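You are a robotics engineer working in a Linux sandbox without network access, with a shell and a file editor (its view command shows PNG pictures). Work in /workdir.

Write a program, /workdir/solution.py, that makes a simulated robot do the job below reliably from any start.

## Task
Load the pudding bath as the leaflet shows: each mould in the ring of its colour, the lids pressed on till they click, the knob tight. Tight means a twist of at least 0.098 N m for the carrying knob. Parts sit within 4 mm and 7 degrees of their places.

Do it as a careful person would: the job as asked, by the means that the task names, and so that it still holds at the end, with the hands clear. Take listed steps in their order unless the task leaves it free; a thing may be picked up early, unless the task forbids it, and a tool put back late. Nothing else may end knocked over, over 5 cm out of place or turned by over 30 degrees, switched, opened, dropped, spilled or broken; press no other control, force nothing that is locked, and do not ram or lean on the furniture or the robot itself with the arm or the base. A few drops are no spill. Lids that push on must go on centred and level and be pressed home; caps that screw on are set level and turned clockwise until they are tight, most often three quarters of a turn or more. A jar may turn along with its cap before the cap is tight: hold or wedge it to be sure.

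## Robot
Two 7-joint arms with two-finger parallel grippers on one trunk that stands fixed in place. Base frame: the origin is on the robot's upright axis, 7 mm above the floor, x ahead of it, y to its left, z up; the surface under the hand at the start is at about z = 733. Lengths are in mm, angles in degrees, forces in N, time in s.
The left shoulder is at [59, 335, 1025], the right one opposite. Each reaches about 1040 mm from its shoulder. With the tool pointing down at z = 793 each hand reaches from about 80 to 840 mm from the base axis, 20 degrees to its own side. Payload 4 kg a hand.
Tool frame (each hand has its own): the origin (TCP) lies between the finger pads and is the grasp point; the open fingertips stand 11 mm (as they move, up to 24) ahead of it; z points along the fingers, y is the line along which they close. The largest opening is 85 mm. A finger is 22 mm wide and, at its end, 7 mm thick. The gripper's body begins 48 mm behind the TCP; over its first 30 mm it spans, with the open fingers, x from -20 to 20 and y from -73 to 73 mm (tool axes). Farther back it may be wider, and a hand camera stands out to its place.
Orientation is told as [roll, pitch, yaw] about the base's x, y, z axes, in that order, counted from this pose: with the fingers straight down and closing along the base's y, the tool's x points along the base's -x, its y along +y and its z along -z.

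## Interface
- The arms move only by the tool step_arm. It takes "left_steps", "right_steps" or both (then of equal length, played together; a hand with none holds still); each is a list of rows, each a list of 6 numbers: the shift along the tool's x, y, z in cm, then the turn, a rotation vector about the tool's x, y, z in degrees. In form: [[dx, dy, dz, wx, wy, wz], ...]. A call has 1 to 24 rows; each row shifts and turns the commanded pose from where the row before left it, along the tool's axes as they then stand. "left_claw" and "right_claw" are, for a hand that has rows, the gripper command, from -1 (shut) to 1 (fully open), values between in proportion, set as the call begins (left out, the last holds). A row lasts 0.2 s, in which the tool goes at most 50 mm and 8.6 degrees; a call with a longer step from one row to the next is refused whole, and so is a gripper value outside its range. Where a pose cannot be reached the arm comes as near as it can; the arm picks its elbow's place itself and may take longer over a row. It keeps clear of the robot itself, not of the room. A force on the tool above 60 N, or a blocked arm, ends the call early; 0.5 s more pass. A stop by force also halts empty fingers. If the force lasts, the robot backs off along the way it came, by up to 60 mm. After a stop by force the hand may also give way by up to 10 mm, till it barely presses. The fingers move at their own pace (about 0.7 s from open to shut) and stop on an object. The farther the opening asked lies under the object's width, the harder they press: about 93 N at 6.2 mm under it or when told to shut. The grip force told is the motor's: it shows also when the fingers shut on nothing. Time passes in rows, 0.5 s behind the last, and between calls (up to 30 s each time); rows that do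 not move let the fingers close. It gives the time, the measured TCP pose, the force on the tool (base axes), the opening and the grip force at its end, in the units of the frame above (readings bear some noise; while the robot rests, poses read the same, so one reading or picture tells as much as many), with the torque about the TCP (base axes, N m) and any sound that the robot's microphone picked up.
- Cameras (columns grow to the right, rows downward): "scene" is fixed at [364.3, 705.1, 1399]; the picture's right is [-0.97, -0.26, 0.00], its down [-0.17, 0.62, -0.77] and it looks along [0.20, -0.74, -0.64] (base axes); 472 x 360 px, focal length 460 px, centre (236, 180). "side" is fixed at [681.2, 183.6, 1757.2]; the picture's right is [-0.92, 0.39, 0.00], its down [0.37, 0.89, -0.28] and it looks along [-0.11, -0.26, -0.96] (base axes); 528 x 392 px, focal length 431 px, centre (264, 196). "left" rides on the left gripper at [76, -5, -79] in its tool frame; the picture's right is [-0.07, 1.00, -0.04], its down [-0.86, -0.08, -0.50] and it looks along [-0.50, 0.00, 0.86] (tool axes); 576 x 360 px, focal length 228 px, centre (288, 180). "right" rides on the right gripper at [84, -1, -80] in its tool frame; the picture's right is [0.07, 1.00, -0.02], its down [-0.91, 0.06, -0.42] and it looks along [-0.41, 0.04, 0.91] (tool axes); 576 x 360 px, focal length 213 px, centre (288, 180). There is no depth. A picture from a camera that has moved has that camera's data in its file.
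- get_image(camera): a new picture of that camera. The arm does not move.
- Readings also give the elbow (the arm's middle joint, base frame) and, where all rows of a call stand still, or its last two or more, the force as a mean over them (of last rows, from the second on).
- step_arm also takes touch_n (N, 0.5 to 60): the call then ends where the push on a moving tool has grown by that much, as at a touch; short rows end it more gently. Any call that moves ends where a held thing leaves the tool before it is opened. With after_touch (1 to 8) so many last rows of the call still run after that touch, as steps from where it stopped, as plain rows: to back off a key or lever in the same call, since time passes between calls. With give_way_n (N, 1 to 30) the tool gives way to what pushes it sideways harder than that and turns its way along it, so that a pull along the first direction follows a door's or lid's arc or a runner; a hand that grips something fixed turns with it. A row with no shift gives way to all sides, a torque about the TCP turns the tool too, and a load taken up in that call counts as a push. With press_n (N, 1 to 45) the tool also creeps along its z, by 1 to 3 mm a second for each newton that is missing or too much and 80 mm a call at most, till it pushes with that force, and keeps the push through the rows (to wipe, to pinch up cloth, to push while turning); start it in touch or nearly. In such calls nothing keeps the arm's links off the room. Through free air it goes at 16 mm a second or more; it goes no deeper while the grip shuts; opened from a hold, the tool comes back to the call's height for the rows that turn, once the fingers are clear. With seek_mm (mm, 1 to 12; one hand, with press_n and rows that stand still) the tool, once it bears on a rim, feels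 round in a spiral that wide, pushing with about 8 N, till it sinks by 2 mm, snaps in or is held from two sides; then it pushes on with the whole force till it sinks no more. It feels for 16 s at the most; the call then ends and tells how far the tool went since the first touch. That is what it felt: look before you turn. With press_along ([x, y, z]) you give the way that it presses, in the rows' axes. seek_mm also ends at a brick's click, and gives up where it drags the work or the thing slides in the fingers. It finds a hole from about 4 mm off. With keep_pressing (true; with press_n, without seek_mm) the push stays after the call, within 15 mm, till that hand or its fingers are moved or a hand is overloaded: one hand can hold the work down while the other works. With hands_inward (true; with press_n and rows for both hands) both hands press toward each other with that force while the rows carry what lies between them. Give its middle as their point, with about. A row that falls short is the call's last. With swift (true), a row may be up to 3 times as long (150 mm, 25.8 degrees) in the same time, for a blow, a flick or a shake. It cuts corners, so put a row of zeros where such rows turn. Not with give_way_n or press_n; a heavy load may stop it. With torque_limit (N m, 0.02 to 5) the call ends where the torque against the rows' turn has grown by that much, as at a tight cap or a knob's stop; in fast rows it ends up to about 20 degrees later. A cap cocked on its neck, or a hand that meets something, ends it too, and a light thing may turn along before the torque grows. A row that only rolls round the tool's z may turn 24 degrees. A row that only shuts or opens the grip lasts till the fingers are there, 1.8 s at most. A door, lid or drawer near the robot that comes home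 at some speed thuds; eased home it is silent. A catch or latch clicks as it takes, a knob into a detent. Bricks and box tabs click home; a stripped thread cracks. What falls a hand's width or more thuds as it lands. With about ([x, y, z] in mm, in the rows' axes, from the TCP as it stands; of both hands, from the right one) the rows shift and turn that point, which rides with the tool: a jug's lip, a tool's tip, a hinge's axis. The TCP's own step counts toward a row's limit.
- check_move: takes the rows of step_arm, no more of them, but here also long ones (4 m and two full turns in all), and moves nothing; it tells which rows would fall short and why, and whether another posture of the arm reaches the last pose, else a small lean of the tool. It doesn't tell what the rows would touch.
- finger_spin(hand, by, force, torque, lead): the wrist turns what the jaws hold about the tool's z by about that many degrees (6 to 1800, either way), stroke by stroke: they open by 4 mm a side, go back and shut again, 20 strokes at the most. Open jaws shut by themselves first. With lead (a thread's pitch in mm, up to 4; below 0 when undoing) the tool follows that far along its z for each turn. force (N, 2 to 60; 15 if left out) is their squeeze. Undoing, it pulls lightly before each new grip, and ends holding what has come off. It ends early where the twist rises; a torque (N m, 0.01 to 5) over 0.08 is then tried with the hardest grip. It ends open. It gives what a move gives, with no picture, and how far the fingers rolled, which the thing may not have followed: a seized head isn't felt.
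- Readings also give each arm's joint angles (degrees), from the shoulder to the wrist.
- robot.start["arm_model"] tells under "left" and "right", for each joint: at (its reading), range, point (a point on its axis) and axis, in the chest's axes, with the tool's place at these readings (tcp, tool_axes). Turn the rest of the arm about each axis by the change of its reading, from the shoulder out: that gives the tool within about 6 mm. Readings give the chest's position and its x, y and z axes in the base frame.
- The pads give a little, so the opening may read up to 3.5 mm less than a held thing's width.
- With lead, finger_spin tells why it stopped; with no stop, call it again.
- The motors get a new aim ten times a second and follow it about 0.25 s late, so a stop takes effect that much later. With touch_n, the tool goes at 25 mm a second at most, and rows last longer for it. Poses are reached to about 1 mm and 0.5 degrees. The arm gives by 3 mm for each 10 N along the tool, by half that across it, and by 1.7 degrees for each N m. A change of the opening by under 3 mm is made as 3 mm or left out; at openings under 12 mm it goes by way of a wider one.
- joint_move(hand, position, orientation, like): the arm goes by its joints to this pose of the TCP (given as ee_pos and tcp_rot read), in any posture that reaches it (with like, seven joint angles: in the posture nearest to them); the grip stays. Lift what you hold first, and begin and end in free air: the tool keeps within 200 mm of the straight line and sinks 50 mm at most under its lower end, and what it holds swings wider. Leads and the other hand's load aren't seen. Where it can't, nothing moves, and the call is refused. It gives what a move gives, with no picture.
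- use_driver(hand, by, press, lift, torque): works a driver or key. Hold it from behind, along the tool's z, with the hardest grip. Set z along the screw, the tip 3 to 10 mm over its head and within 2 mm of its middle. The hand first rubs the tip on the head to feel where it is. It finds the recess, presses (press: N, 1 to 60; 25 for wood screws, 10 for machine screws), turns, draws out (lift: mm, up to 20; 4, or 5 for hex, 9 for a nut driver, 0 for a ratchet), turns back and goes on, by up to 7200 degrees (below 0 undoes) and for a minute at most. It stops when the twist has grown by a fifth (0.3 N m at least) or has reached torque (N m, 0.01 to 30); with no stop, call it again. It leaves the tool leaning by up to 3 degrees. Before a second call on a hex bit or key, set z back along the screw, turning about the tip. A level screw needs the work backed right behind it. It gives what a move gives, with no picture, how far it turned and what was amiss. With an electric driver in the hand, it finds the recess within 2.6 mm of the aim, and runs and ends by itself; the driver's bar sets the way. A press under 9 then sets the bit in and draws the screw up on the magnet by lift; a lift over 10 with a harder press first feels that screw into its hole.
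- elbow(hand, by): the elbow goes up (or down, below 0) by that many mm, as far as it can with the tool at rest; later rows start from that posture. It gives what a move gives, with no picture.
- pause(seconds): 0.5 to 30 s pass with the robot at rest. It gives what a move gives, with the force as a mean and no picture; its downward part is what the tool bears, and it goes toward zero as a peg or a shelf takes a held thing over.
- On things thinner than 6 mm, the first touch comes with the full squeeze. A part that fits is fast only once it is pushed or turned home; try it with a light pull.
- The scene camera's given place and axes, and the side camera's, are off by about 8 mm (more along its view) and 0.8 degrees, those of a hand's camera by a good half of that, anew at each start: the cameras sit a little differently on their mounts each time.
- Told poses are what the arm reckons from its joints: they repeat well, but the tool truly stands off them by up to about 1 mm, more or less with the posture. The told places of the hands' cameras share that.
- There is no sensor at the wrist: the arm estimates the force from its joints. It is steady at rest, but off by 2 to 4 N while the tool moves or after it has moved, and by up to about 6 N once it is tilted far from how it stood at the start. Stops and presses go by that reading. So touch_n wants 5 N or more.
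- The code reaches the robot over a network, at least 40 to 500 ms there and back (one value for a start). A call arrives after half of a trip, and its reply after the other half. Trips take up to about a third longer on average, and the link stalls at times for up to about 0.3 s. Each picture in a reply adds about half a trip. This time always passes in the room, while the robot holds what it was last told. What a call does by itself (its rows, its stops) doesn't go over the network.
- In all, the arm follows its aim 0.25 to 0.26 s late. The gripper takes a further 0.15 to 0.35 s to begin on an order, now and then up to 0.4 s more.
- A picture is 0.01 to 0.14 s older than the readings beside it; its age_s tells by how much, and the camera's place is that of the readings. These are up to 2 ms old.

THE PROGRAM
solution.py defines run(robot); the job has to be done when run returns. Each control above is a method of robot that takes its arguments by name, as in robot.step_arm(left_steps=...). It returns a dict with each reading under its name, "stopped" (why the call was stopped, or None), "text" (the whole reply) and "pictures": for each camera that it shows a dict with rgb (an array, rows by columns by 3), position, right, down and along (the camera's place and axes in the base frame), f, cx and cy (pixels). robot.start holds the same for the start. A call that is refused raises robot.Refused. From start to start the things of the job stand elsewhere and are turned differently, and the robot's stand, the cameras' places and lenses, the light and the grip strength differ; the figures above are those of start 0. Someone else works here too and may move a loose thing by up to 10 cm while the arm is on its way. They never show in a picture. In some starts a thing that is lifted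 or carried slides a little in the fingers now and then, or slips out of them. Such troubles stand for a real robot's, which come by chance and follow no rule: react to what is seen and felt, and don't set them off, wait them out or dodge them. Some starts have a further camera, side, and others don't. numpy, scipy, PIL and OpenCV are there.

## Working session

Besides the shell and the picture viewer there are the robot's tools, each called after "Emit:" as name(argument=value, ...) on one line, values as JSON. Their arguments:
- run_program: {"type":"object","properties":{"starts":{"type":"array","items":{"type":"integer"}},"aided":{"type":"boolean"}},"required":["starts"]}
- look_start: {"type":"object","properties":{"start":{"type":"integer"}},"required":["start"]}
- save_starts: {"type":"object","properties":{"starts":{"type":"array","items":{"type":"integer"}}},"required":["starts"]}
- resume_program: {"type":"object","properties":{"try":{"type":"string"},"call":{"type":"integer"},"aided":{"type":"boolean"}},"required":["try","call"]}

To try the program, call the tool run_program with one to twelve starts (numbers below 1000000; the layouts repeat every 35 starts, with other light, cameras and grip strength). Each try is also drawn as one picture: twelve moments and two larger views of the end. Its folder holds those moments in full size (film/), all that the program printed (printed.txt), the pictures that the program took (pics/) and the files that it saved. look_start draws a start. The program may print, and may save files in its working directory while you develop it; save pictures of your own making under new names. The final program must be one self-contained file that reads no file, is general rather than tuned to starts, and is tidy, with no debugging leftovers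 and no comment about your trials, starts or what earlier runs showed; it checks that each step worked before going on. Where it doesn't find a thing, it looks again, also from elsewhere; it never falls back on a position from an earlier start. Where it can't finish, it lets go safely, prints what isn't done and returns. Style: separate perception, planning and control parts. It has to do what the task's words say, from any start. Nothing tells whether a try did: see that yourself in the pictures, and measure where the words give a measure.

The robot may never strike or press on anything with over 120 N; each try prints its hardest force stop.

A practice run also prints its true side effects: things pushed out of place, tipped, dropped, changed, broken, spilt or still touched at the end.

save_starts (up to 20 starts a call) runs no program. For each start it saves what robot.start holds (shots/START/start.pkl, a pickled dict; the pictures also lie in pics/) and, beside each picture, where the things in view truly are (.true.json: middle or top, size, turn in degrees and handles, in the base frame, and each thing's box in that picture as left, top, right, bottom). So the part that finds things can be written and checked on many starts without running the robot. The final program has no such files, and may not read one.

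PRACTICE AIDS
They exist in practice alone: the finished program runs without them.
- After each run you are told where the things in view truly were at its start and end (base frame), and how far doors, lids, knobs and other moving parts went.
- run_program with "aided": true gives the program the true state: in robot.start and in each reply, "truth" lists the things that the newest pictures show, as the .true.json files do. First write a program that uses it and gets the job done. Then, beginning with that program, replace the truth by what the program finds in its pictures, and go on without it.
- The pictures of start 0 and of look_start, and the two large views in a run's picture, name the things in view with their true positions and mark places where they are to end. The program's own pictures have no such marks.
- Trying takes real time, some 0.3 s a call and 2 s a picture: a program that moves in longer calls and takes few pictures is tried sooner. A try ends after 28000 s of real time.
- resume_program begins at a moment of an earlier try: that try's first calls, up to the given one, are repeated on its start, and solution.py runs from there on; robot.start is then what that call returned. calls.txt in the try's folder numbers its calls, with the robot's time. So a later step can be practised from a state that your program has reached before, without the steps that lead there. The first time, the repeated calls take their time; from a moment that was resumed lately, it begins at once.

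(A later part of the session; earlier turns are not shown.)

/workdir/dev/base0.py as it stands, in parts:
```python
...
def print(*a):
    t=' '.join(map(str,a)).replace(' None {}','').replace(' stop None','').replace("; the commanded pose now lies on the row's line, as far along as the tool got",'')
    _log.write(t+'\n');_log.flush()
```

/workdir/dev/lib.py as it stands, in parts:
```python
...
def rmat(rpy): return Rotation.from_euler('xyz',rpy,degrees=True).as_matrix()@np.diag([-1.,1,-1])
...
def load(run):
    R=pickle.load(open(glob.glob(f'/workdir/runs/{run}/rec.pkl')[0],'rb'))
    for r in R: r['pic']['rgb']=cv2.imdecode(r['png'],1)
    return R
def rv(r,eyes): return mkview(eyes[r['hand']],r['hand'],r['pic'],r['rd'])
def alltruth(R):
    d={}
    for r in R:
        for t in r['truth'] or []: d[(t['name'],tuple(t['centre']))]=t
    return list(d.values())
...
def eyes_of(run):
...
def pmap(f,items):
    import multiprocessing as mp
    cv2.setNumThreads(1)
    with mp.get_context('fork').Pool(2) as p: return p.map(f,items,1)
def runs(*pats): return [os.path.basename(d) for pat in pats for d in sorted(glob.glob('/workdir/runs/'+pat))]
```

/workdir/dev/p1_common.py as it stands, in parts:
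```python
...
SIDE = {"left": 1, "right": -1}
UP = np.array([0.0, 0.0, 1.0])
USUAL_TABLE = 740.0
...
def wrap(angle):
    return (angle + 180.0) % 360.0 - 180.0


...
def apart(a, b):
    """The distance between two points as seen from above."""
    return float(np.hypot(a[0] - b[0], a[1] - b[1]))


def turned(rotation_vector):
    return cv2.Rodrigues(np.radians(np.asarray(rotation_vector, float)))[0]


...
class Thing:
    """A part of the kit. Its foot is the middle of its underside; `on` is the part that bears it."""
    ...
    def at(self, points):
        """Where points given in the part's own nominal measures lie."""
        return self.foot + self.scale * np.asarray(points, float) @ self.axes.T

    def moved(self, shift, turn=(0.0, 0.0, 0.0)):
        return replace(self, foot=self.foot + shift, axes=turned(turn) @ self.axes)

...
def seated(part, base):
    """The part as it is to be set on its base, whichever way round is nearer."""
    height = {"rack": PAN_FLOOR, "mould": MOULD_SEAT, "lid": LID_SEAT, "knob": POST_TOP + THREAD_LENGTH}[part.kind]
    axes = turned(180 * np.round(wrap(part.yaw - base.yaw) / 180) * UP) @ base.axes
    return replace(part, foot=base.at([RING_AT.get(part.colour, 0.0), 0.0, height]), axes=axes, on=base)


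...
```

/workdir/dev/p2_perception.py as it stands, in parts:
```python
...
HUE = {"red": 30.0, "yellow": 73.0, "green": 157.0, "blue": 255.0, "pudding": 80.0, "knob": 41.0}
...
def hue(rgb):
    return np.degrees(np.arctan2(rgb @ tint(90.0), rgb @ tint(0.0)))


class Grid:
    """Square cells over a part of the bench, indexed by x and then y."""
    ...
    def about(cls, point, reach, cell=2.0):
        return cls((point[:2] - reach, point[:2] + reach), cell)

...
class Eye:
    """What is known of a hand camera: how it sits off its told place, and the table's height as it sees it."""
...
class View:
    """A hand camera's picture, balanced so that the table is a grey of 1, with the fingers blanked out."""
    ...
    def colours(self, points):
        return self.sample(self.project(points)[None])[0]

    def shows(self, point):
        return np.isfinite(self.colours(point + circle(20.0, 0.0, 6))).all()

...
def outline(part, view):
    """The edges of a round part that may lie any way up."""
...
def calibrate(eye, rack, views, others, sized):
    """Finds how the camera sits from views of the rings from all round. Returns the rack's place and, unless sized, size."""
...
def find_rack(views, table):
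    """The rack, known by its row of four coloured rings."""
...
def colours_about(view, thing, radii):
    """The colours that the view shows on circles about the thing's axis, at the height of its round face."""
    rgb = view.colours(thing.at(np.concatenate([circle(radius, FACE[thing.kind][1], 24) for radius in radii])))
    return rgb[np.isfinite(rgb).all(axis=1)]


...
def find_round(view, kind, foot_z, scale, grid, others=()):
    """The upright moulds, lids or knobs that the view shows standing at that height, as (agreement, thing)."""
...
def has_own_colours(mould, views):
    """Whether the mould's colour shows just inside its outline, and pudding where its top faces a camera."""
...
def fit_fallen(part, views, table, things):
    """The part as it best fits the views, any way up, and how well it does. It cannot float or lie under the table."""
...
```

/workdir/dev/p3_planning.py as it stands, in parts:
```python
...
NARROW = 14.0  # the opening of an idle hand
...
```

```bash
cd /workdir/dev && sed -n '/^# ---- Finding: each/,$p' p2_perception.py
```

```text
# ---- Finding: each kind of part is sought in pictures laid onto the plane of its top.

def find_rack(views, table):
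    """The rack, known by its row of four coloured rings."""
    grid, guesses = Grid(), []
    spokes = np.stack([circle(radius, 0.0, 16) for radius in range(22, 33, 2)])
    for view in views:
        rgb, rings = view.from_above(grid, table + PLATE_TOP), {}
        for colour in RING_AT:
            paint = np.clip(np.nan_to_num(likeness(rgb, colour)), 0, 0.12)
            hollow = (cv2.blur(paint, (33, 33)) > 0.006) & ~(chroma(rgb) > 0.2)
            rings[colour] = np.zeros(hollow.shape)
            around = grid.read(paint, grid.points[hollow][:, None, None] + spokes).max(axis=1)
            rings[colour][hollow] = np.sort(around, axis=1)[:, 2:9].mean(axis=1)
        spots = [(RING_AT[colour], point) for colour in RING_AT for _, point in grid.peaks(rings[colour], 0.04, 4)]
        for (first, a), (second, b) in itertools.combinations(spots, 2):
            if second > first and 0.8 < apart(a, b) / (second - first) < 1.2:
                unit = (b - a) / (second - first)
                score = sum(grid.read(rings[colour], a + unit * (along - first)) for colour, along in RING_AT.items())
                foot = a - unit * first + table * UP
                guesses.append((score, view, Thing("rack", foot, np.linalg.norm(unit), turned(bearing(unit) * UP))))
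    for score, view, guess in sorted(guesses, key=lambda guess: -guess[0])[:8]:
        rack, agreement = fit(guess, [view], SLIDE_AND_TURN)
        if score > 0.24 and agreement > 0.5:
            return rack
    return None


def find_pan(views, table, scale):
    """The pan, known as a dark oblong of its size with lighter ground on every side."""
    grid, guesses = Grid(cell=4.0), []
    inside = np.array([(x, y, 0) for x in np.linspace(-150, 150, 9) for y in (-37, 0, 37)], float)
    borders = np.array([[(x, sign * 58, 0) for x in np.linspace(-140, 140, 8)] for sign in (1, -1)]
                       + [[(sign * 190, y, 0) for y in np.linspace(-40, 40, 8)] for sign in (1, -1)], float)
    for view in views:
        rgb = view.from_above(grid, table + PAN_TOP * scale)
        dark = np.nan_to_num(np.clip((0.8 - rgb @ GREY - chroma(rgb)) / 0.25, 0, 1), nan=0.5)
        dark = cv2.blur(dark, (2, 2))
        middles = grid.points[cv2.blur(dark, (15, 15)) > 0.6]
        trials = []
        for yaw in np.arange(-180.0, 0.0, 3.0) if len(middles) else ():
            axes = turned(yaw * UP)
            filled = grid.read(dark, middles[:, None] + scale * inside @ axes.T).mean(axis=1)
            beside = grid.read(dark, middles[:, None, None] + scale * borders @ axes.T).mean(axis=2)
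            score = filled - (beside.mean(axis=1) + beside.max(axis=1)) / 2
            trials.append((score.max(), Thing("pan", middles[score.argmax()] + table * UP, scale, axes)))
        score, guess = max(trials, key=lambda trial: trial[0], default=(0.0, None))
        if score > 0.4:
            pan, agreement = fit(align(guess, view), [view], SLIDE_AND_TURN, reaches=(3.0, 2.0))
            guesses.append((score + agreement, pan))
    score, pan = max(guesses, key=lambda guess: guess[0], default=(0.0, None))
    return pan if score > 1.1 else None


def colours_about(view, thing, radii):
    """The colours that the view shows on circles about the thing's axis, at the height of its round face."""
    rgb = view.colours(thing.at(np.concatenate([circle(radius, FACE[thing.kind][1], 24) for radius in radii])))
    return rgb[np.isfinite(rgb).all(axis=1)]


def mould_colour(view, mould):
    """The colour of a mould's rim, judged against its pudding; "" if it has none of the four."""
    band = np.stack([view.colours(mould.at(circle(radius, MOULD_TOP))) for radius in np.arange(21.5, 28)])
    band, face = band[:, np.isfinite(band).all(axis=(0, 2))], colours_about(view, mould, (6.0, 12.0))
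    if min(band.shape[1], len(face)) < 20:
        return ""
    pudding = hue(np.median(face, axis=0))
    band = band / np.median(band @ GREY)
    aside = band @ tint(pudding + 86)
    signs = {"blue": np.median((band @ tint(HUE["blue"])).max(axis=0)) > 0.085,
             "green": np.median(aside.max(axis=0)) > 0.06,
             "red": np.median(aside.min(axis=0)) < -0.09,
             "yellow": np.median(band[2] @ tint(HUE["yellow"])) > 0.25}
    return next((colour for colour, shown in signs.items() if shown and abs(pudding - HUE["pudding"]) < 13), "")


def looks_like(kind, rgb):
    """Where the colour could be that of this kind's round face."""
    light = rgb @ GREY
    if kind == "mould":
        return (likeness(rgb, "pudding") > 0.17 * light) & (light > 0.55)
    if kind == "knob":
        return (likeness(rgb, "knob") > 0.04 * light) & (light < 1.15) & (chroma(rgb) < 0.52)
    return (chroma(rgb) < 0.2 * light) & (light > 0.65)


def sits(part, view, things):
    """Whether the view shows the part on its seat. A lid, whose edge is faint against the rack, has to hide the mould."""
    if part.kind == "lid":
        face = colours_about(view, part, (15.0, 23.0))
        return len(face) > 15 and looks_like("lid", face).mean() > 0.8
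    seen = measure(part, view, things)
    return seen is not None and apart(seen.foot, part.foot) < 5


def stands_out(view, thing):
    """Whether the thing's round face is of one colour, and much of the ground about it of another."""
    radius = FACE[thing.kind][0]
    face, ground = (colours_about(view, thing, radii) for radii in ((0.55 * radius, 0.75 * radius), (radius + 7, radius + 12)))
    if min(len(face), len(ground)) < 16:
        return False
    colour = np.median(face, axis=0)
    even = np.mean(different(face, colour) < 0.18 * (colour @ GREY))
    plain = ground @ GREY < 0.95 * (colour @ GREY) if thing.kind == "lid" else ~looks_like(thing.kind, ground)
    if thing.kind == "knob" and thing.on is None:
        plain = (chroma(ground) < 0.17) & (ground @ GREY > 0.5)
    return even > 0.55 and plain.mean() > 0.5


def find_round(view, kind, foot_z, scale, grid, others=()):
    """The upright moulds, lids or knobs that the view shows standing at that height, as (agreement, thing)."""
    radius, height = np.array(FACE[kind]) * scale
    rgb = view.from_above(grid, foot_z + height)
    size = int(1.3 * radius / grid.cell) | 1
    filled = cv2.blur(looks_like(kind, rgb).astype(np.float32), (size, size)) > 0.85
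    middles = grid.points[filled][:, None]
    step = grid.read(rgb, middles + circle(radius - 3, 0.0, 16)) - grid.read(rgb, middles + circle(radius + 3.5, 0.0, 16))
    contrast = np.nan_to_num(step @ GREY if kind == "lid" else np.linalg.norm(step, axis=-1) * 0.6)
    score = np.zeros(filled.shape)
    score[filled] = np.sort(np.minimum(contrast, 0.4), axis=1)[:, 2:8].mean(axis=1)
    found = []
    for _, point in grid.peaks(score, 0.03, 12):
        thing = Thing(kind, point + foot_z * UP, scale)
        if kind == "mould":
            thing = fit(thing, [view], SLIDE, others, (4.0,))[0]
            thing.colour = mould_colour(view, thing)
        thing, agreement = fit(thing, [view], SLIDE, others, (4.0, 2.5))
        if agreement > 0.6 and (thing.colour or kind != "mould") and stands_out(view, thing):
            found.append((agreement, thing))
    return found


def find_loose(views, table, scale):
    """The round parts on the table that two views at least agree on, the surest first."""
    groups, grid = [], Grid()
    for view, kind in itertools.product(views, FACE):
        for agreement, thing in find_round(view, kind, table, scale, grid):
            same = [group for group in groups if group[0][1].name == thing.name and apart(group[0][1].foot, thing.foot) < 20]
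            if not same:
                groups.append([])
            (same or groups)[-1].append((agreement ** 2, thing))
    groups.sort(key=lambda group: -sum(weight for weight, _ in group))
    return [replace(group[0][1], foot=np.mean([thing.foot for _, thing in group], axis=0))
            for group in groups if len(group) > 1]


# ---- A part that has fallen may lie any way up and on anything: its outline is fitted to several views.

def paint(part, rgb):
    """How much the colours look like some side of the part."""
    light = rgb @ GREY
    if part.kind == "lid":
        return np.clip(light - 5 * np.maximum(chroma(rgb) - 0.1 * light, 0), 0.7, 1.5)
    if part.kind == "knob":
        return looks_like("knob", rgb) + 0 * light
    return np.maximum(likeness(rgb, part.colour) > 0.06 * light, 0.6 * looks_like("mould", rgb)) + 0 * light


def find_blobs(part, views, table, grid, things):
    """Points, at any height, where the views show a patch of the part's colour and size; the clearest first."""
    radius = max(part.discs()[1])
    size, around = int(radius / grid.cell) | 1, circle(1.6 * radius, 0.0, 10)
    heights, scores = table + np.arange(14.0, 90.0, 8.0), []
    for z in heights:
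        maps = np.stack([paint(part, view.from_above(grid, z)) for view in views])
        shown = np.isfinite(maps).sum(axis=0)
        mean = cv2.blur(np.nansum(maps, axis=0) / np.maximum(shown, 1), (size, size))
        ground = np.sort(grid.read(mean, grid.points[:, :, None] + around))[..., 4:].mean(axis=-1)
        free = shown > 1
        for thing in things:
            if thing.kind in FACE:
                free &= np.linalg.norm((grid.points + z * UP - thing.middle) * [1, 1, 0.6], axis=-1) > FACE[thing.kind][0]
        scores.append((mean - ground) * free)
    best = np.argmax(scores, axis=0)
    return [point + heights[grid.read(best, point)] * UP for _, point in grid.peaks(np.max(scores, axis=0), 0.04, 12)]


def has_own_colours(mould, views):
    """Whether the mould's colour shows just inside its outline, and pudding where its top faces a camera."""
    walls = np.concatenate([view.colours(0.93 * mould.at(points) + 0.07 * mould.middle)
                            for view in views for points, _, _ in outline(mould, view)])
    tops = [hue(rgb) for view in views if (view.origin - mould.middle) @ mould.axes[:, 2] > 120
            for rgb in colours_about(view, mould, (6.0,))]
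    return np.nanmedian(np.abs(wrap(hue(walls) - HUE[mould.colour]))) < 23 and (not tops or abs(np.median(tops) - HUE["pudding"]) < 15)


def fit_fallen(part, views, table, things):
    """The part as it best fits the views, any way up, and how well it does. It cannot float or lie under the table."""
    near = [thing for thing in things if min(beside for beside, _ in columns(part.middle, thing)) < 45]

    def fitted(start, reaches):
        seen, agreement = fit(start, views, ANY_WAY, near, reaches, outline)
        unlikely = seen.bottom < table - 4 or (seen.bottom > table + 4 and not near)
        return agreement - 0.15 * unlikely - 0.03 * seen.lean / 180, seen

    starts = [part.tipped(lean, way) for lean, count in ((0, 1), (40, 6), (90, 10), (140, 6), (180, 1))
              for way in np.arange(count) * 360.0 / count]
    _, best = max((fitted(start, (10.0, 6.0, 3.0)) for start in starts), key=lambda trial: trial[0])
    reverse, body = best.tipped(180 - best.lean, bearing(-best.axes[:, 2])), np.mean(CONES[part.kind][0][:2]) * UP
    starts = best, reverse.moved(best.at(body) - reverse.at(body))
    return max((fitted(start, (4.0, 2.5, 1.5)) for start in starts), key=lambda trial: trial[0])


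def find_fallen(part, views, table, things, grid, least):
    """The ways that the part may lie which agree with the views by `least` or more, the likeliest first."""
    points = [thing.middle for view in views for _, thing in find_round(view, part.kind, table, part.scale, grid)
              if thing.name == part.name] + find_blobs(part, views, table, grid, things)
    found = []
    for number, point in enumerate(points):
        nearest = sorted((view for view in views if view.shows(point)), key=lambda view: apart(view.origin, point))[:4]
        if len(nearest) > 1 and all(np.linalg.norm(point - tried) > 12 for tried in points[:number]):
            agreement, seen = fit_fallen(part.moved(point - part.middle), nearest, table, things)
            alone = all(np.linalg.norm(seen.middle - thing.middle) > 16 for thing in things if thing.kind in FACE)
            if agreement > least and alone and (part.kind != "mould" or has_own_colours(seen, nearest)):
                found.append((agreement - apart(seen.foot, part.foot) / 1000, seen))
    return [seen for _, seen in sorted(found, key=lambda trial: -trial[0])]


def fit_rack(guess, views, table):
    """The rack about where it is guessed, standing or leaning on the pan; None if the views do not agree on it."""
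    nearest = sorted((view for view in views if view.shows(guess.foot)), key=lambda view: apart(view.origin, guess.foot))[:4]
    for roll, height in ((0, 0), (0, PAN_TOP), (25, 28), (-25, 28), (50, 32), (-50, 32)) if len(nearest) > 1 else ():
        start = replace(guess, foot=np.append(guess.foot[:2], table + height), axes=turned(guess.yaw * UP) @ turned([roll, 0, 0]))
        rack, agreement = fit(align(start, nearest[0], reach=60.0), nearest, ANY_WAY, reaches=(12.0, 8.0, 5.0, 2.5, 1.5))
        if agreement > 0.75:
            return replace(rack, axes=turned(rack.yaw * UP)) if rack.lean < 4 else rack
    return None


class Clutter:
    """The part of the bench that no view shows as bare table and that no part of the kit accounts for."""

    def __init__(self, views, table, things):
        self.grid = Grid(cell=4.0)
        bare = np.zeros(self.grid.points.shape[:2], bool)
        for view in views:
            rgb = cv2.blur(np.nan_to_num(view.from_above(Grid(), table)), (2, 2))[1::2, 1::2]
            light = (rgb @ GREY).astype(np.float32)
            even = cv2.morphologyEx(light, cv2.MORPH_GRADIENT, np.ones((3, 3))) < 0.13
            count, labels = cv2.connectedComponents((even & (light > 0.5) & (chroma(rgb) < 0.13)).astype(np.uint8), connectivity=4)
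            for label in range(1, count):
                patch = labels == label
                if patch.sum() > 1500 and 0.7 < np.median(light[patch]) < 1.2:
                    bare |= patch
        for thing in things:
            for distance, _ in columns(self.grid.points, thing):
                bare |= distance < 14
        taken = cv2.morphologyEx((~bare).astype(np.uint8), cv2.MORPH_OPEN, np.ones((9, 9)))
        self.distance = self.grid.cell * (cv2.distanceTransform(1 - taken, cv2.DIST_L2, 5)
                                          - cv2.distanceTransform(taken, cv2.DIST_L2, 5))

    def distance_of(self, points):
        """How far beside the clutter the points lie; below zero over it."""
        return self.grid.read(self.distance, points)


class Scene:
    """Where the things are, as last seen."""

    def __init__(self):
        self.table = USUAL_TABLE
        self.pan = self.rack = self.clutter = None
        self.parts, self.missing = [], []

    @property
    def scale(self):
        return self.rack.scale

    @property
    def rack_on_rim(self):
        return self.pan is not None and self.rack.on is None and self.rack.foot[2] > self.table + 3.5

    def things(self, *but):
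        return [thing for thing in (self.pan, self.rack, *self.parts) if thing is not None and thing not in but]

    def loose(self, name=None):
        """The parts that stand on the table; with a name, only those."""
        return [part for part in self.parts if part.on is None and name in (None, part.name)]

    def borne(self, base, name):
        """The part of that name that sits on the base, or None."""
        return next((part for part in self.parts if base and part.on is base and part.name == name), None)

    def move(self, thing, to):
        """Notes that the thing, with all that it bears, stands as `to` does."""
        turn = to.axes @ thing.axes.T
        for part in self.things():
            if part.on is thing:
                self.move(part, replace(part, foot=to.foot + turn @ (part.foot - thing.foot), axes=turn @ part.axes))
        thing.foot, thing.axes, thing.on = to.foot, to.axes, to.on

    def level(self, table):
        """Takes on the table's height as another camera sees it."""
        for thing in self.things():
            thing.foot = thing.foot + (table - self.table) * UP
        self.table = table

    def lose(self, part):
        """Notes that it is no longer known where the part is."""
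        part.on = None
        if part in self.parts:
            part.astray = True
            self.parts.remove(part)
            self.missing.append(part)

    def regain(self, part, seen):
        """Notes that a missing part lies as seen."""
        part.astray = seen.lean > 8 or abs(seen.foot[2] - self.table) > 4
        self.move(part, seen if part.astray else replace(seen, foot=np.append(seen.middle[:2], self.table), axes=np.eye(3)))
        self.missing.remove(part)
        self.parts.append(part)

    def take_stock(self, views):
        """Adds the loose parts that were not known yet, and misses those that are no longer where they stood."""
        unseen = self.loose()
        for seen in find_loose(views, self.table, self.scale):
            known = [part for part in self.parts + self.missing if part.name == seen.name]
            same = [part for part in known if part in unseen and not part.astray and apart(part.foot, seen.foot) < 15]
            if same:
                unseen.remove(same[0])
                same[0].foot = seen.foot
            elif len(known) < (len(RING_AT) if seen.kind == "lid" else 1) and clearance(seen.foot[None], self.things()) > 5:
                self.parts.append(seen)
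        for part in unseen:
            self.lose(part)

    def refresh(self, view, about):
        """Brings the loose parts about a point up to date. Returns how far each of those seen has moved."""
        grid, shifts = Grid.about(about, 150.0), {}
        seen = [thing for kind in FACE for _, thing in find_round(view, kind, self.table, self.scale, grid)]
        pairs = [(apart(part.foot, thing.foot), part, thing) for thing in seen for part in self.loose(thing.name)]
        for distance, part, thing in sorted(pairs, key=lambda pair: pair[0]):
            if distance < 130 and part not in shifts and thing in seen:
                seen.remove(thing)
                shifts[part], part.foot = distance, thing.foot
        return shifts
```

```bash
cd /workdir/dev && grep -n -i "left the tool" -B3 -A8 ../runs/046_start61/calls.txt | cut -c1-220 | head -40; head -3 ../runs/046_start61/calls.txt | cut -c1-300; ls ../runs/046_start61/pics/*.png | xargs -n1 basename | tr '\n' ' ' | sed 's/.png//g'
```

```text
1 3.3 s step_arm
2 6.4 s step_arm
3 9.8 s step_arm
000_left 000_right 000_scene 000_side 008_left 010_left 013_left 015_left 018_left 020_left 022_left 025_left 029_right 031_right 033_right 036_right 038_right 041_right 043_right 046_right 050_left 053_left 055_left 058_left 060_left 063_left 065_left 069_left 072_left 079_left 092_right 094_right 097_right 099_right 102_right 104_right 106_right 111_left 114_left 121_left 123_left 132_left 134_left 141_left 143_left 152_left 155_left 165_left 167_left 169_left 171_left 173_left 176_left 178_left 180_left 183_right 185_right 188_right 190_right 192_right 194_right 196_right 198_right 202_left 206_right 208_right 210_right 212_right 217_left 219_left 221_left 223_left 225_left 227_left 229_left 232_left 235_right 237_right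 239_right 241_right 243_right 245_right 247_right 250_right 253_left 257_right 259_right 261_right 263_right 267_left 270_left 272_left 274_left 276_left 278_left 280_left 282_left 285_right 287_right 290_right 292_right 294_right 296_right 298_right 300_right 303_left 307_right 309_right 311_right 313_right 317_left 319_left 321_left 324_left 326_left 328_left 330_left 332_left 335_right 337_right 339_right 341_right 343_right 345_right 347_right 350_right 353_left 357_right 359_right 361_right 363_right 367_left 369_left 371_left 373_left 375_left 378_left 380_left 382_left 385_right 387_right 389_right 391_right 393_right 395_right 397_right 399_right 402_left 406_right 408_right 410_right 412_right 416_left 418_left 420_left 422_left 424_left 426_left 428_left 431_left 434_right 436_right 438_right 440_right 442_right 444_right 446_right 448_right 451_left 455_right 457_right 459_right 461_right 465_left 467_left 469_left 471_left 473_left 475_left 477_left 479_left 483_right 485_right 487_right 489_right 491_right 493_right 495_right 497_right 500_left 504_right 506_right 508_right 510_right 
```

```bash
cd /workdir/dev && cat > rect2.py <<'EOF'
import glob, json, numpy as np, cv2, sys
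def rect(j,cx,cy,z,half=(50,50),k=1.6):
    c=json.load(open(j)); im=cv2.imread(j[:-5]+'.png')
    xs=cx+half[0]-np.arange(int(2*half[0]*k))/k; ys=cy+half[1]-np.arange(int(2*half[1]*k))/k
    P=np.stack([*np.meshgrid(xs,ys,indexing='ij'),np.full((len(xs),len(ys)),z)],-1)-c['position']
    d=P@np.array(c['along']);u=c['cx']+c['f']*(P@np.array(c['right']))/d;v=c['cy']+c['f']*(P@np.array(c['down']))/d
    o=cv2.remap(im,u.astype('f4'),v.astype('f4'),cv2.INTER_CUBIC)
    cv2.putText(o,j.split('/')[-1][:-5],(2,12),0,.4,(0,255,255));return o
js=sorted(glob.glob(f'../runs/046_start61/pics/*.json'))
js=[j for j in js if 5<int(j.split('/')[-1][:3])<47 or 150<int(j.split('/')[-1][:3])<213]
T=[rect(j,378,98,793) for j in js]
while len(T)%8:T.append(T[0]*0)
cv2.imwrite('a.png',np.vstack([np.hstack(T[i:i+8]) for i in range(0,len(T),8)]))
EOF
python rect2.py; sed -n '/^class View/,/^# ----/p' p2_perception.py | head -120; sed -n '/^HUE/,+3p' p*.py; sed -n '/^def chroma/,/^class /p' p2_perception.py | head -60
```

```text
class View:
    """A hand camera's picture, balanced so that the table is a grey of 1, with the fingers blanked out."""

    def __init__(self, eye, picture, tcp, axes, gap):
        self.eye, self.focal = eye, picture["f"]
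        self.centre = np.array([picture["cx"], picture["cy"]]) - 0.5
        self.told_origin = np.array(picture["position"], float)
        told = np.array([picture["right"], picture["down"], picture["along"]], float).T
        self.told_axes = Rotation.from_matrix(told).as_matrix()
        rgb = np.asarray(picture["rgb"], np.float32) + 1
        self.size = rgb.shape[:2]
        fingers = self._covered_by([tcp + np.array(list(itertools.product(*box))) @ axes.T for box in finger_boxes(gap)],
                                   3 if eye.calibrated else 19)
        self.rgb = (rgb / self._table_colour(rgb, fingers)).astype(np.float32)
        self.rgb[fingers] = np.nan

    def _covered_by(self, solids, swell):
        """The pixels that show these convex solids, each given by its corners."""
        covered = np.zeros(self.size, np.uint8)
        for corners in solids:
            cv2.fillConvexPoly(covered, cv2.convexHull(np.rint(self.project(corners)).astype(np.int32)), 1)
        return cv2.dilate(covered, np.ones((swell, swell))) > 0

    def blank_out(self, rack):
        length, width, top = BOXES["rack"][0]
        corners = rack.at(list(itertools.product((-length, length), (-width, width), (0.0, top))))
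        self.rgb[self._covered_by([corners], 9)] = np.nan

    def _table_colour(self, rgb, fingers):
        """The prevailing colour in that part of the picture which lies toward the middle of the bench."""
        rows, cols = (index[::7] for index in np.nonzero(~fingers))
        away = np.linalg.norm(self.on_level(np.stack([cols, rows], axis=1), self.eye.table)[:, :2] - BENCH_MIDDLE, axis=1)
        colours = rgb[rows, cols][away <= np.percentile(away, 60)]
        light = colours @ GREY
        lit = light >= np.percentile(light, 30)
        return np.median(colours[lit] / light[lit, None], axis=0) * np.percentile(light, 58)

    @property
    def origin(self):
        return self.told_origin + self.told_axes @ self.eye.offset[:3]

    @property
    def axes(self):
        return self.told_axes @ turned(self.eye.offset[3:])

    def project(self, points):
        seen = (points - self.origin) @ self.axes
        return self.centre + self.focal * seen[..., :2] / np.maximum(seen[..., 2:], 1.0)

    def on_level(self, pixels, z):
        """The points at height z that the pixels show."""
        rays = np.insert((pixels - self.centre) / self.focal, 2, 1.0, axis=-1) @ self.axes.T
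        return self.origin + rays * (z - self.origin[2]) / np.minimum(rays[..., 2:], -1e-3)

    def sample(self, pixels):
        """The colours at a table of pixel places; NaN where the picture shows nothing of the scene."""
        return cv2.remap(self.rgb, pixels.astype(np.float32), None, cv2.INTER_LINEAR, borderValue=(np.nan,) * 3)

    def colours(self, points):
        return self.sample(self.project(points)[None])[0]

    def shows(self, point):
        return np.isfinite(self.colours(point + circle(20.0, 0.0, 6))).all()

    def from_above(self, grid, z):
        """The picture laid onto the level plane at height z."""
        return self.sample(self.project(grid.points + z * UP))

    def hidden(self, points, things):
        """Which of the points lie behind the round solids of the things."""
        hidden, rays = np.zeros(len(points), bool), (self.origin - points)[:, None]
        for thing in things:
            middles, radii = thing.discs()
            share = (middles - points[:, None]) @ thing.axes[:, 2] / (rays @ thing.axes[:, 2] + 1e-9)
            miss = np.linalg.norm(points[:, None] + share[..., None] * rays - middles, axis=-1)
            hidden |= ((share > 0) & (miss < radii + 2.0)).any(axis=1)
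        return hidden


# ---- Measuring: a part's edges are traced in the pictures and its pose is fitted to them.
HUE = {"red": 30.0, "yellow": 73.0, "green": 157.0, "blue": 255.0, "pudding": 80.0, "knob": 41.0}
GREY = np.full(3, 1 / 3)
SLIDE, SLIDE_AND_TURN, ANY_WAY = np.eye(6)[[0, 1]], np.eye(6)[[0, 1, 5]], np.eye(6)
OUT = circle(1.0, 0.0)
def chroma(rgb):
    return np.hypot(rgb @ tint(0.0), rgb @ tint(90.0))


def hue(rgb):
    return np.degrees(np.arctan2(rgb @ tint(90.0), rgb @ tint(0.0)))


class Grid:
```

View /workdir/dev/a.png

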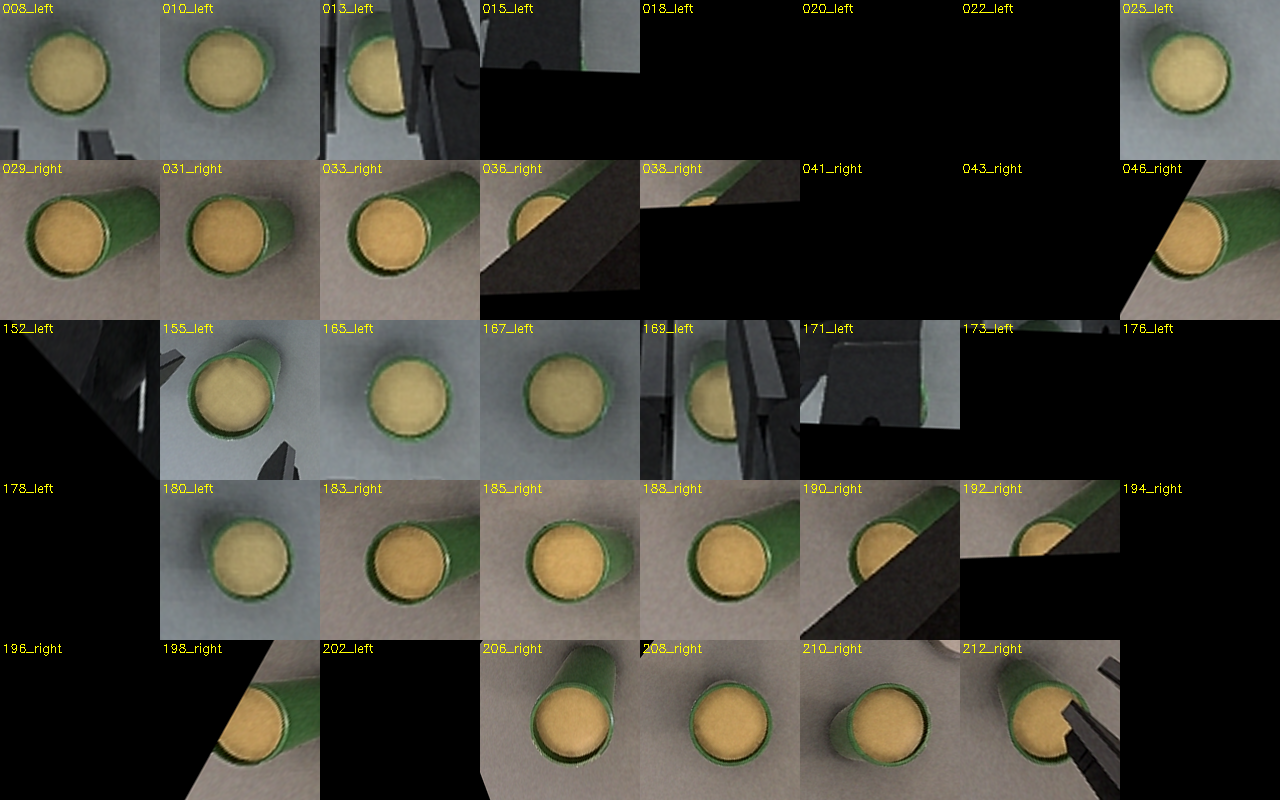

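Emit:
save_starts(starts=[61])

```text
shots/61: start.pkl, pics/000_scene.true.json, pics/000_right.true.json, pics/000_left.true.json, pics/000_side.true.json
```

```bash
cd /workdir/dev && sed -n '/^# ---- Measuring/,/^def measure(/p' p2_perception.py; sed -n '/^def tint/,/^def chroma/p' p2_perception.py; sed -n '/def look(/,/def look_down_on/p' p4_control.py; sed -n '/^def inspection_viewpoints/,/^def /p' p3_planning.py
```

```text
# ---- Measuring: a part's edges are traced in the pictures and its pose is fitted to them.

def stronger(weights):
    """An edge at which this mix of the colour channels is stronger inside than outside."""
    return lambda inside, outside: (inside - outside) @ np.asarray(weights)


def darker(inside, outside):
    return 0.3 * np.log((outside @ GREY + 0.1) / (inside @ GREY + 0.1))


def browner(inside, outside):
    return (inside - outside) @ (2 * tint(HUE["knob"]) - 0.25 * GREY)


def different(inside, outside):
    return 0.6 * np.linalg.norm(inside - outside, axis=-1)


def rim(thing, view, radius, near_z, far_z, about=(0.0, 0.0, 0.0)):
    """A circle in the thing's frame whose side toward the camera lies at another height than the rest."""
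    camera = (view.origin - thing.at(about)) @ thing.axes / thing.scale
    return about + radius * OUT + np.where(OUT @ camera > radius, near_z, far_z)[:, None] * UP


def oblong(length, width, z, corner, side_step, end_step):
    """Points on an oblong of that half length and half width, less its corners, and the anticlockwise directions there."""
    xs, ys = np.arange(corner - length, length - corner, side_step), np.arange(corner - width, width - corner, end_step)
    sides = [((x, sign * width, z), (-sign, 0, 0)) for sign in (1, -1) for x in xs]
    ends = [((sign * length, y, z), (0, sign, 0)) for sign in (1, -1) for y in ys]
    return np.array(sides + ends, float).transpose(1, 0, 2)


def contours(thing, view):
    """The edges that an upright thing shows, each as (points, anticlockwise directions, kind of edge) in its own frame."""
    if thing.kind == "rack":
        return [(circle(RING_RADIUS, PLATE_TOP) + [along, 0, 0], ROUND, stronger(tint(HUE[colour])))
                for colour, along in RING_AT.items()]
    if thing.kind == "pan":
        handles = [((sign * 177.0, y, PAN_TOP - 4), (0, sign, 0)) for sign in (1, -1) for y in range(-21, 22, 3)]
        return [(*oblong(157.8, 43.0, PAN_TOP, 13.0, 7.0, 4.0), darker), (*np.array(handles, float).transpose(1, 0, 2), darker)]
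    if thing.kind == "mould":
        hollow = 0.0 if thing.colour == "yellow" else 3.3  # a yellow wall hardly differs from the pudding
        edges = [(rim(thing, view, 23.4, MOULD_TOP, MOULD_TOP - hollow), ROUND, stronger(PUDDING[thing.colour or "blue"]))]
        if thing.colour:
            _, top, low_radius, top_radius = CONES["mould"][0]
            camera = (view.origin - thing.foot) @ thing.axes / thing.scale
            wall_shows = OUT @ camera > low_radius + (top_radius - low_radius) * camera[2] / top
            points = np.where(wall_shows[:, None], circle(low_radius, 0.0), circle(top_radius, top))
            clear = ~wall_shows | (thing.on is None)
            edges.append((points[clear], ROUND[clear], stronger(tint(HUE[thing.colour]))))
        return edges
    if thing.kind == "knob":
        return [(rim(thing, view, 14.8, KNOB_COLLAR - 2, KNOB_TOP - 1), ROUND, browner)]
    if thing.on is None:
        return [(circle(LID_RADIUS, LID_DECK), ROUND, stronger(GREY))]
    return [(rim(thing, view, LID_RADIUS, 0.0, LID_DECK), ROUND, different)]


def lid_rims(rack, view):
    """The edges of a rack whose rings lie under closed moulds."""
    return [(rim(rack, view, LID_RADIUS, 0.0, LID_DECK, (along, 0.0, MOULD_SEAT + LID_SEAT)), ROUND, different)
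            for along in RING_AT.values()]


def plate_edges(rack, view):
    """The edges of a rack's plate against the dark pan."""
    return [(*oblong(*BOXES["rack"][0], 3.0, 3.0, 1.5), stronger(GREY))]


def outline(part, view):
    """The edges of a round part that may lie any way up."""
    hulls, edges = [], []
    for z0, z1, r0, r1 in CONES[part.kind]:
        corners = np.concatenate([circle(r0, z0, 32), circle(r1, z1, 32)])
        pixels = view.project(part.at(corners)).astype(np.float32)
        order = cv2.convexHull(pixels, clockwise=True, returnPoints=False)[:, 0]
        hulls.append((corners[np.append(order, order[0])], pixels[order]))
    edge_kind = {"lid": different, "knob": browner}.get(part.kind) or stronger(tint(HUE[part.colour]))
    for corners, own in hulls:
        marks = np.cumsum([0.0, *np.linalg.norm(np.diff(corners, axis=0), axis=1)])
        points, ahead = (np.stack([np.interp(np.arange(0, marks[-1] - 1, 3.0) + step, marks, values) for values in corners.T], axis=1)
                         for step in (0.0, 0.5))
        outer = [all(hull is own or cv2.pointPolygonTest(hull, tuple(pixel), False) < 0 for _, hull in hulls)
                 for pixel in view.project(part.at(points))]
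        if any(outer):
            edges.append((points[outer], (ahead - points)[outer], edge_kind))
    if part.kind == "lid":
        from_over = (view.origin - part.foot) @ part.axes[:, 2] > 0
        edges.append(((circle(STEM_RADIUS, LID_TOP) if from_over else circle(MOULD_RADIUS + 0.5, 0.0))[::3], ROUND[::3], different))
    return edges


class Trace:
    """Where a view shows a thing's edges, sought within `reach` mm of where they are expected."""

    def __init__(self, view, thing, reach, others, edges=contours):
        self.view, self.expected, found = view, 0, []
        for model, ahead, edge_kind in edges(thing, view):
            pixels = view.project(thing.at(model))
            along = view.project(thing.at(model + ahead)) - pixels
            normals = along[:, ::-1] * [-1, 1] / (np.linalg.norm(along, axis=1, keepdims=True) + 1e-9)
            pixels_per_mm = view.focal / np.linalg.norm(view.origin - thing.at(model.mean(axis=0)))
            span, self.tolerance = max(1.5, reach * pixels_per_mm), max(0.9, 0.7 * pixels_per_mm) * max(1.0, reach / 2.5)
            steps = np.arange(-span - 1, span + 1.01, 0.25)
            profile = view.sample(pixels[:, None] + steps[:, None] * normals[:, None])
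            fall = edge_kind(profile[:, :-8], profile[:, 8:])
            shown = np.isfinite(fall).all(axis=1) & ~view.hidden(thing.at(model), others)
            fall = np.nan_to_num(fall)
            peak, height = fall.argmax(axis=1)[:, None], fall.max(axis=1)[:, None]
            crest = np.clip(fall - 0.7 * height, 0, None) * (np.abs(np.arange(fall.shape[1]) - peak) < 6)
            edge = pixels + normals * (crest @ steps[4:-4] / (crest.sum(axis=1) + 1e-9))[:, None]
            found.append(np.hstack([model, normals, edge])[shown & (height[:, 0] > 0.04)])
            self.expected += shown.sum()
        self.model, self.normals, self.pixels = np.split(np.vstack(found), [3, 5], axis=1)

    def misfit(self, thing):
        return ((self.view.project(thing.at(self.model)) - self.pixels) * self.normals).sum(axis=1)

    def agreement(self, thing):
        """The share of the expected edge points that lie where this thing would have them."""
        misfit = self.misfit(thing)
        swell = np.clip(np.median(misfit), -1, 1) if len(misfit) else 0.0
        return (np.abs(misfit - swell) < self.tolerance).sum() / max(self.expected, 30)


def fit(thing, views, freedom, others=(), reaches=(5.0, 2.5, 1.5), edges=contours):
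    """The thing moved onto its edges in the views, and how well they agree (0 to 1).

    Each row of `freedom` is a way in which it may move: a shift and a turn.
    """
    def moved(values):
        return thing.moved(*np.split(values @ freedom, 2))

    def misfit(values):
        trial = moved(values)
        return np.concatenate([trace.misfit(trial) for trace in traces] + [0.05 * values])

    for reach in reaches:
        traces = [Trace(view, thing, reach, others, edges) for view in views]
        thing = moved(least_squares(misfit, np.zeros(len(freedom)), loss="cauchy", f_scale=reach / 3).x)
    return thing, float(np.average([trace.agreement(thing) for trace in traces],
                                   weights=[trace.expected + 1 for trace in traces]))


def align(thing, view, others=(), edges=contours, reach=24.0):
    """The thing shifted within the reach and turned by up to 4 degrees to where most of its edges show."""
    shifts, trials = Grid.about(np.zeros(2), reach, 1.5).points.reshape(-1, 1, 3), []
    for turn in (0.0,) if thing.kind in FACE else np.arange(-4.0, 4.1, 0.8):
        trial, score = thing.moved(0.0, turn * UP), 0.0
        for model, ahead, edge_kind in edges(trial, view):
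            sides = (view.sample(view.project(trial.at(model + step * np.cross(ahead, UP)) + shifts)) for step in (-1.8, 1.8))
            score = score + np.clip(np.nan_to_num(edge_kind(*sides)), -0.05, 0.2) @ ~view.hidden(trial.at(model), others)
        trials.append((score.max(), trial.moved(shifts[score.argmax(), 0])))
    return max(trials, key=lambda trial: trial[0])[1]


def measure(thing, view, things):
def tint(angle):
    """Weights that tell how far a colour departs from grey toward the hue at this angle."""
    return toward(angle)[:2] @ np.array([[0.866, -0.866, 0.0], [0.5, 0.5, -1.0]])


def likeness(rgb, name):
    """How strongly and purely colours show the named hue."""
    return rgb @ tint(HUE[name]) - 1.2 * np.abs(rgb @ tint(HUE[name] + 90))


def chroma(rgb):
    def look(self, pose=None):
        """A view from that pose, or from where the hand is."""
        if pose:
            self.go(pose, None if self.load else NARROW)
        picture = self.picture()
        return View(self.eye, picture, self.tcp, self.axes, self.gap)

    def look_down_on(self, point, heading, tilt):
def inspection_viewpoints(hand, point):
    """Viewpoints that show a point from four sides."""
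    middle, far = outward(hand, point), apart(shoulder(hand), point) > 560
    stations = [(-120, 22, 200, -10), (0, 28, 210, -85), (120, 22, 200, -10), (0, 0, 215, 80)] if far else [
        (-120, 0, 200, 30), (0, 0, 220, 15), (120, 0, 200, 30), (0, 0, 200, 100)]
    return [viewpoint(hand, point + aside * toward(middle + 90), middle, *rest) for aside, *rest in stations]


def calibration_viewpoints(hand, rack, heading):
```

```bash
cd /workdir/dev && cat >> lib.py <<'EOF'
def plain_views(run,start,eyes,lo,hi,gap=None):
    st=pickle.load(open(f'/workdir/shots/{start}/start.pkl','rb'));out=[]
    for j in sorted(glob.glob(f'/workdir/runs/{run}/pics/*.json')):
        n,h=os.path.basename(j)[:-5].split('_',1)
        if h not in SIDE or not lo<=int(n)<=hi: continue
        c=json.load(open(j));c['rgb']=cv2.imread(j[:-5]+'.png')[...,::-1];p=st['pictures'][h]
        A=lambda c:Rotation.from_matrix(np.array([c['right'],c['down'],c['along']],float).T).as_matrix()
        M=A(c)@A(p).T;axes=M@rmat(st[h+'_tcp_rot']);tcp=np.array(c['position'])+M@(np.array(st[h+'_ee_pos'])-p['position'])
        v=View(eyes[h],c,tcp,axes,gap or NARROW);v.raw=c['rgb'];v.n=int(n);out.append(v)
    return out
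EOF
cat > t35.py <<'EOF'
from lib import *
run='046_start61';eyes={k:Eye() for k in SIDE}
V=lambda a,b:plain_views(run,61,eyes,a,b)
rack=find_rack(V(8,46),USUAL_TABLE)
rack=calibrate(eyes['left'],rack,V(50,65),[],False);T=eyes['left'].table;s=rack.scale;print(T,s)
pan=Thing('pan',np.array([662,33,T]),s,turned(-90*UP))
r2=calibrate(eyes['right'],seated(rack,pan),V(92,106),[],True);print(eyes['right'].table,eyes['right'].offset.round(1))
part=Thing('mould',np.array([382,105,T+10.]),s,colour='green')
for name,vs,grid in (('survey',V(165,198),Grid(cell=3.0)),('insp',V(206,212),Grid.about(part.foot,130.))):
    print(name)
    for v in vs: print(' ',v.n,[(round(a,2),t.name,t.foot.round()) for a,t in find_round(v,'mould',T,s,grid) if apart(t.foot,part.foot)<40], np.round([hue(np.median(c,0)) for c in [colours_about(v,part.moved([-4,-12,-10]),(6.,))] if len(c)]))
    pt=np.array([378,93,772.]);near=sorted((v for v in vs if v.shows(pt)),key=lambda v:apart(v.origin,pt))[:4]
    a,m=fit_fallen(part.moved(pt-part.middle),near,T,[])
    print(a,m.foot.round(1),m.lean,has_own_colours(m,near))
    for v in near:
        w=np.concatenate([v.colours(.93*m.at(p)+.07*m.middle) for p,_,_ in outline(m,v)]);print('  wall',v.n,np.nanpercentile(hue(w),[10,25,50,75,90]).round())
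EOF
python t35.py
```

```text
745.8348173961382 1.0051979512441582
746.2856271356419 [ 0.8 -1.8 -5.1 -0.3  0.1  0.2]
survey
  165 [(0.9, 'green mould', array([377.,  93., 746.]))] [71.]
  167 [(0.97, 'green mould', array([378.,  93., 746.]))] [72.]
  169 [] [71.]
  171 [] []
  173 [] []
  176 [] []
  178 [] []
  180 [(0.87, 'green mould', array([377.,  93., 746.]))] [70.]
  183 [(0.99, 'green mould', array([378.,  93., 746.]))] [73.]
  185 [(0.98, 'green mould', array([378.,  93., 746.]))] [73.]
  188 [(0.98, 'green mould', array([377.,  94., 746.]))] [74.]
  190 [] []
  192 [] []
  194 [] []
  196 [] []
  198 [(1.0, 'green mould', array([378.,  94., 746.]))] [74.]
0.8395220549005922 [375.4  90.6 748.1] 4.219810691546309 False
  wall 167 [105. 111. 120. 133. 143.]
  wall 165 [110. 116. 121. 129. 131.]
  wall 180 [105. 120. 126. 133. 139.]
  wall 185 [115. 124. 135. 140. 144.]
insp
  206 [(0.94, 'green mould', array([378.,  93., 746.]))] [73.]
  208 [(0.92, 'green mould', array([378.,  93., 746.]))] [73.]
  210 [(0.94, 'green mould', array([378.,  92., 746.]))] [73.]
  212 [(0.9, 'green mould', array([378.,  93., 746.]))] [73.]
0.8614637725608131 [377.3  92.4 746.1] 1.021581502592076 False
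  wall 208 [126. 128. 134. 141. 145.]
  wall 210 [107. 117. 128. 137. 142.]
  wall 206 [111. 120. 134. 143. 148.]
```

```bash
cd /workdir/dev && cat > t36.py <<'EOF'
from lib import *
seen={}
for r in runs('0[23]*','04[0-3]*'):
    if os.path.exists(f'/workdir/runs/{r}/rec.pkl'): seen[r.split('start')[1]]=r
def one(run):
    try:
        R=load(run);eyes,s=eyes_of(run)
    except Exception as e: return []
    R=R[:16];tr=alltruth(R);vs=[rv(r,eyes) for r in R];out=[]
    for t in tr:
        if 'pudding' not in t['name']: continue
        m=Thing('mould',np.r_[t['centre'][:2],t['foot_top_z'][0]],s,colour='red')
        near=sorted((v for v in vs if v.shows(m.middle)),key=lambda v:apart(v.origin,m.middle))[:4]
        if len(near)<2: continue
        w=np.concatenate([v.colours(.93*m.at(p)+.07*m.middle) for v in near for p,_,_ in outline(m,v)]);w=w[np.isfinite(w).all(1)]
        ref=HUE.get(t['name'].split()[0],{'teal':190}.get(t['name'].split()[0],0))
        top=np.median([hue(c) for v in near for c in colours_about(v,m,(6.,))])
        out.append((t['name'],run,ref+np.median(wrap(hue(w)-ref)),np.median(abs(wrap(hue(w)-ref))),top))
    return out
res=sum(pmap(one,list(seen.values())),[]);pickle.dump(res,open('hues.pkl','wb'))
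for n in sorted({r[0] for r in res}):
    a=np.array([r[2:] for r in res if r[0]==n]);q=[0,5,50,95,100]
    print(n,len(a),'hue',np.percentile(a[:,0],q).round(),'dev',np.percentile(a[:,1],q).round(),'top',np.percentile(a[:,2],q).round())
EOF
python t36.py
```

```text
blue pudding mould 68 hue [251. 253. 256. 260. 266.] dev [ 1.  2.  3.  6. 11.] top [71. 74. 78. 83. 88.]
green pudding mould 68 hue [116. 121. 132. 146. 153.] dev [10. 15. 25. 37. 41.] top [73. 75. 79. 83. 89.]
orange pudding pot 42 hue [41. 43. 50. 54. 56.] dev [41. 43. 50. 54. 56.] top [27. 42. 72. 92. 98.]
pink pudding pot 7 hue [ 5.  6. 20. 23. 24.] dev [14. 14. 21. 27. 29.] top [26. 32. 70. 81. 83.]
red pudding mould 68 hue [31. 34. 40. 46. 48.] dev [ 4.  6. 11. 16. 18.] top [71. 73. 78. 82. 85.]
yellow pudding mould 68 hue [66. 68. 72. 75. 79.] dev [1. 1. 2. 6. 7.] top [71. 73. 79. 82. 87.]
```

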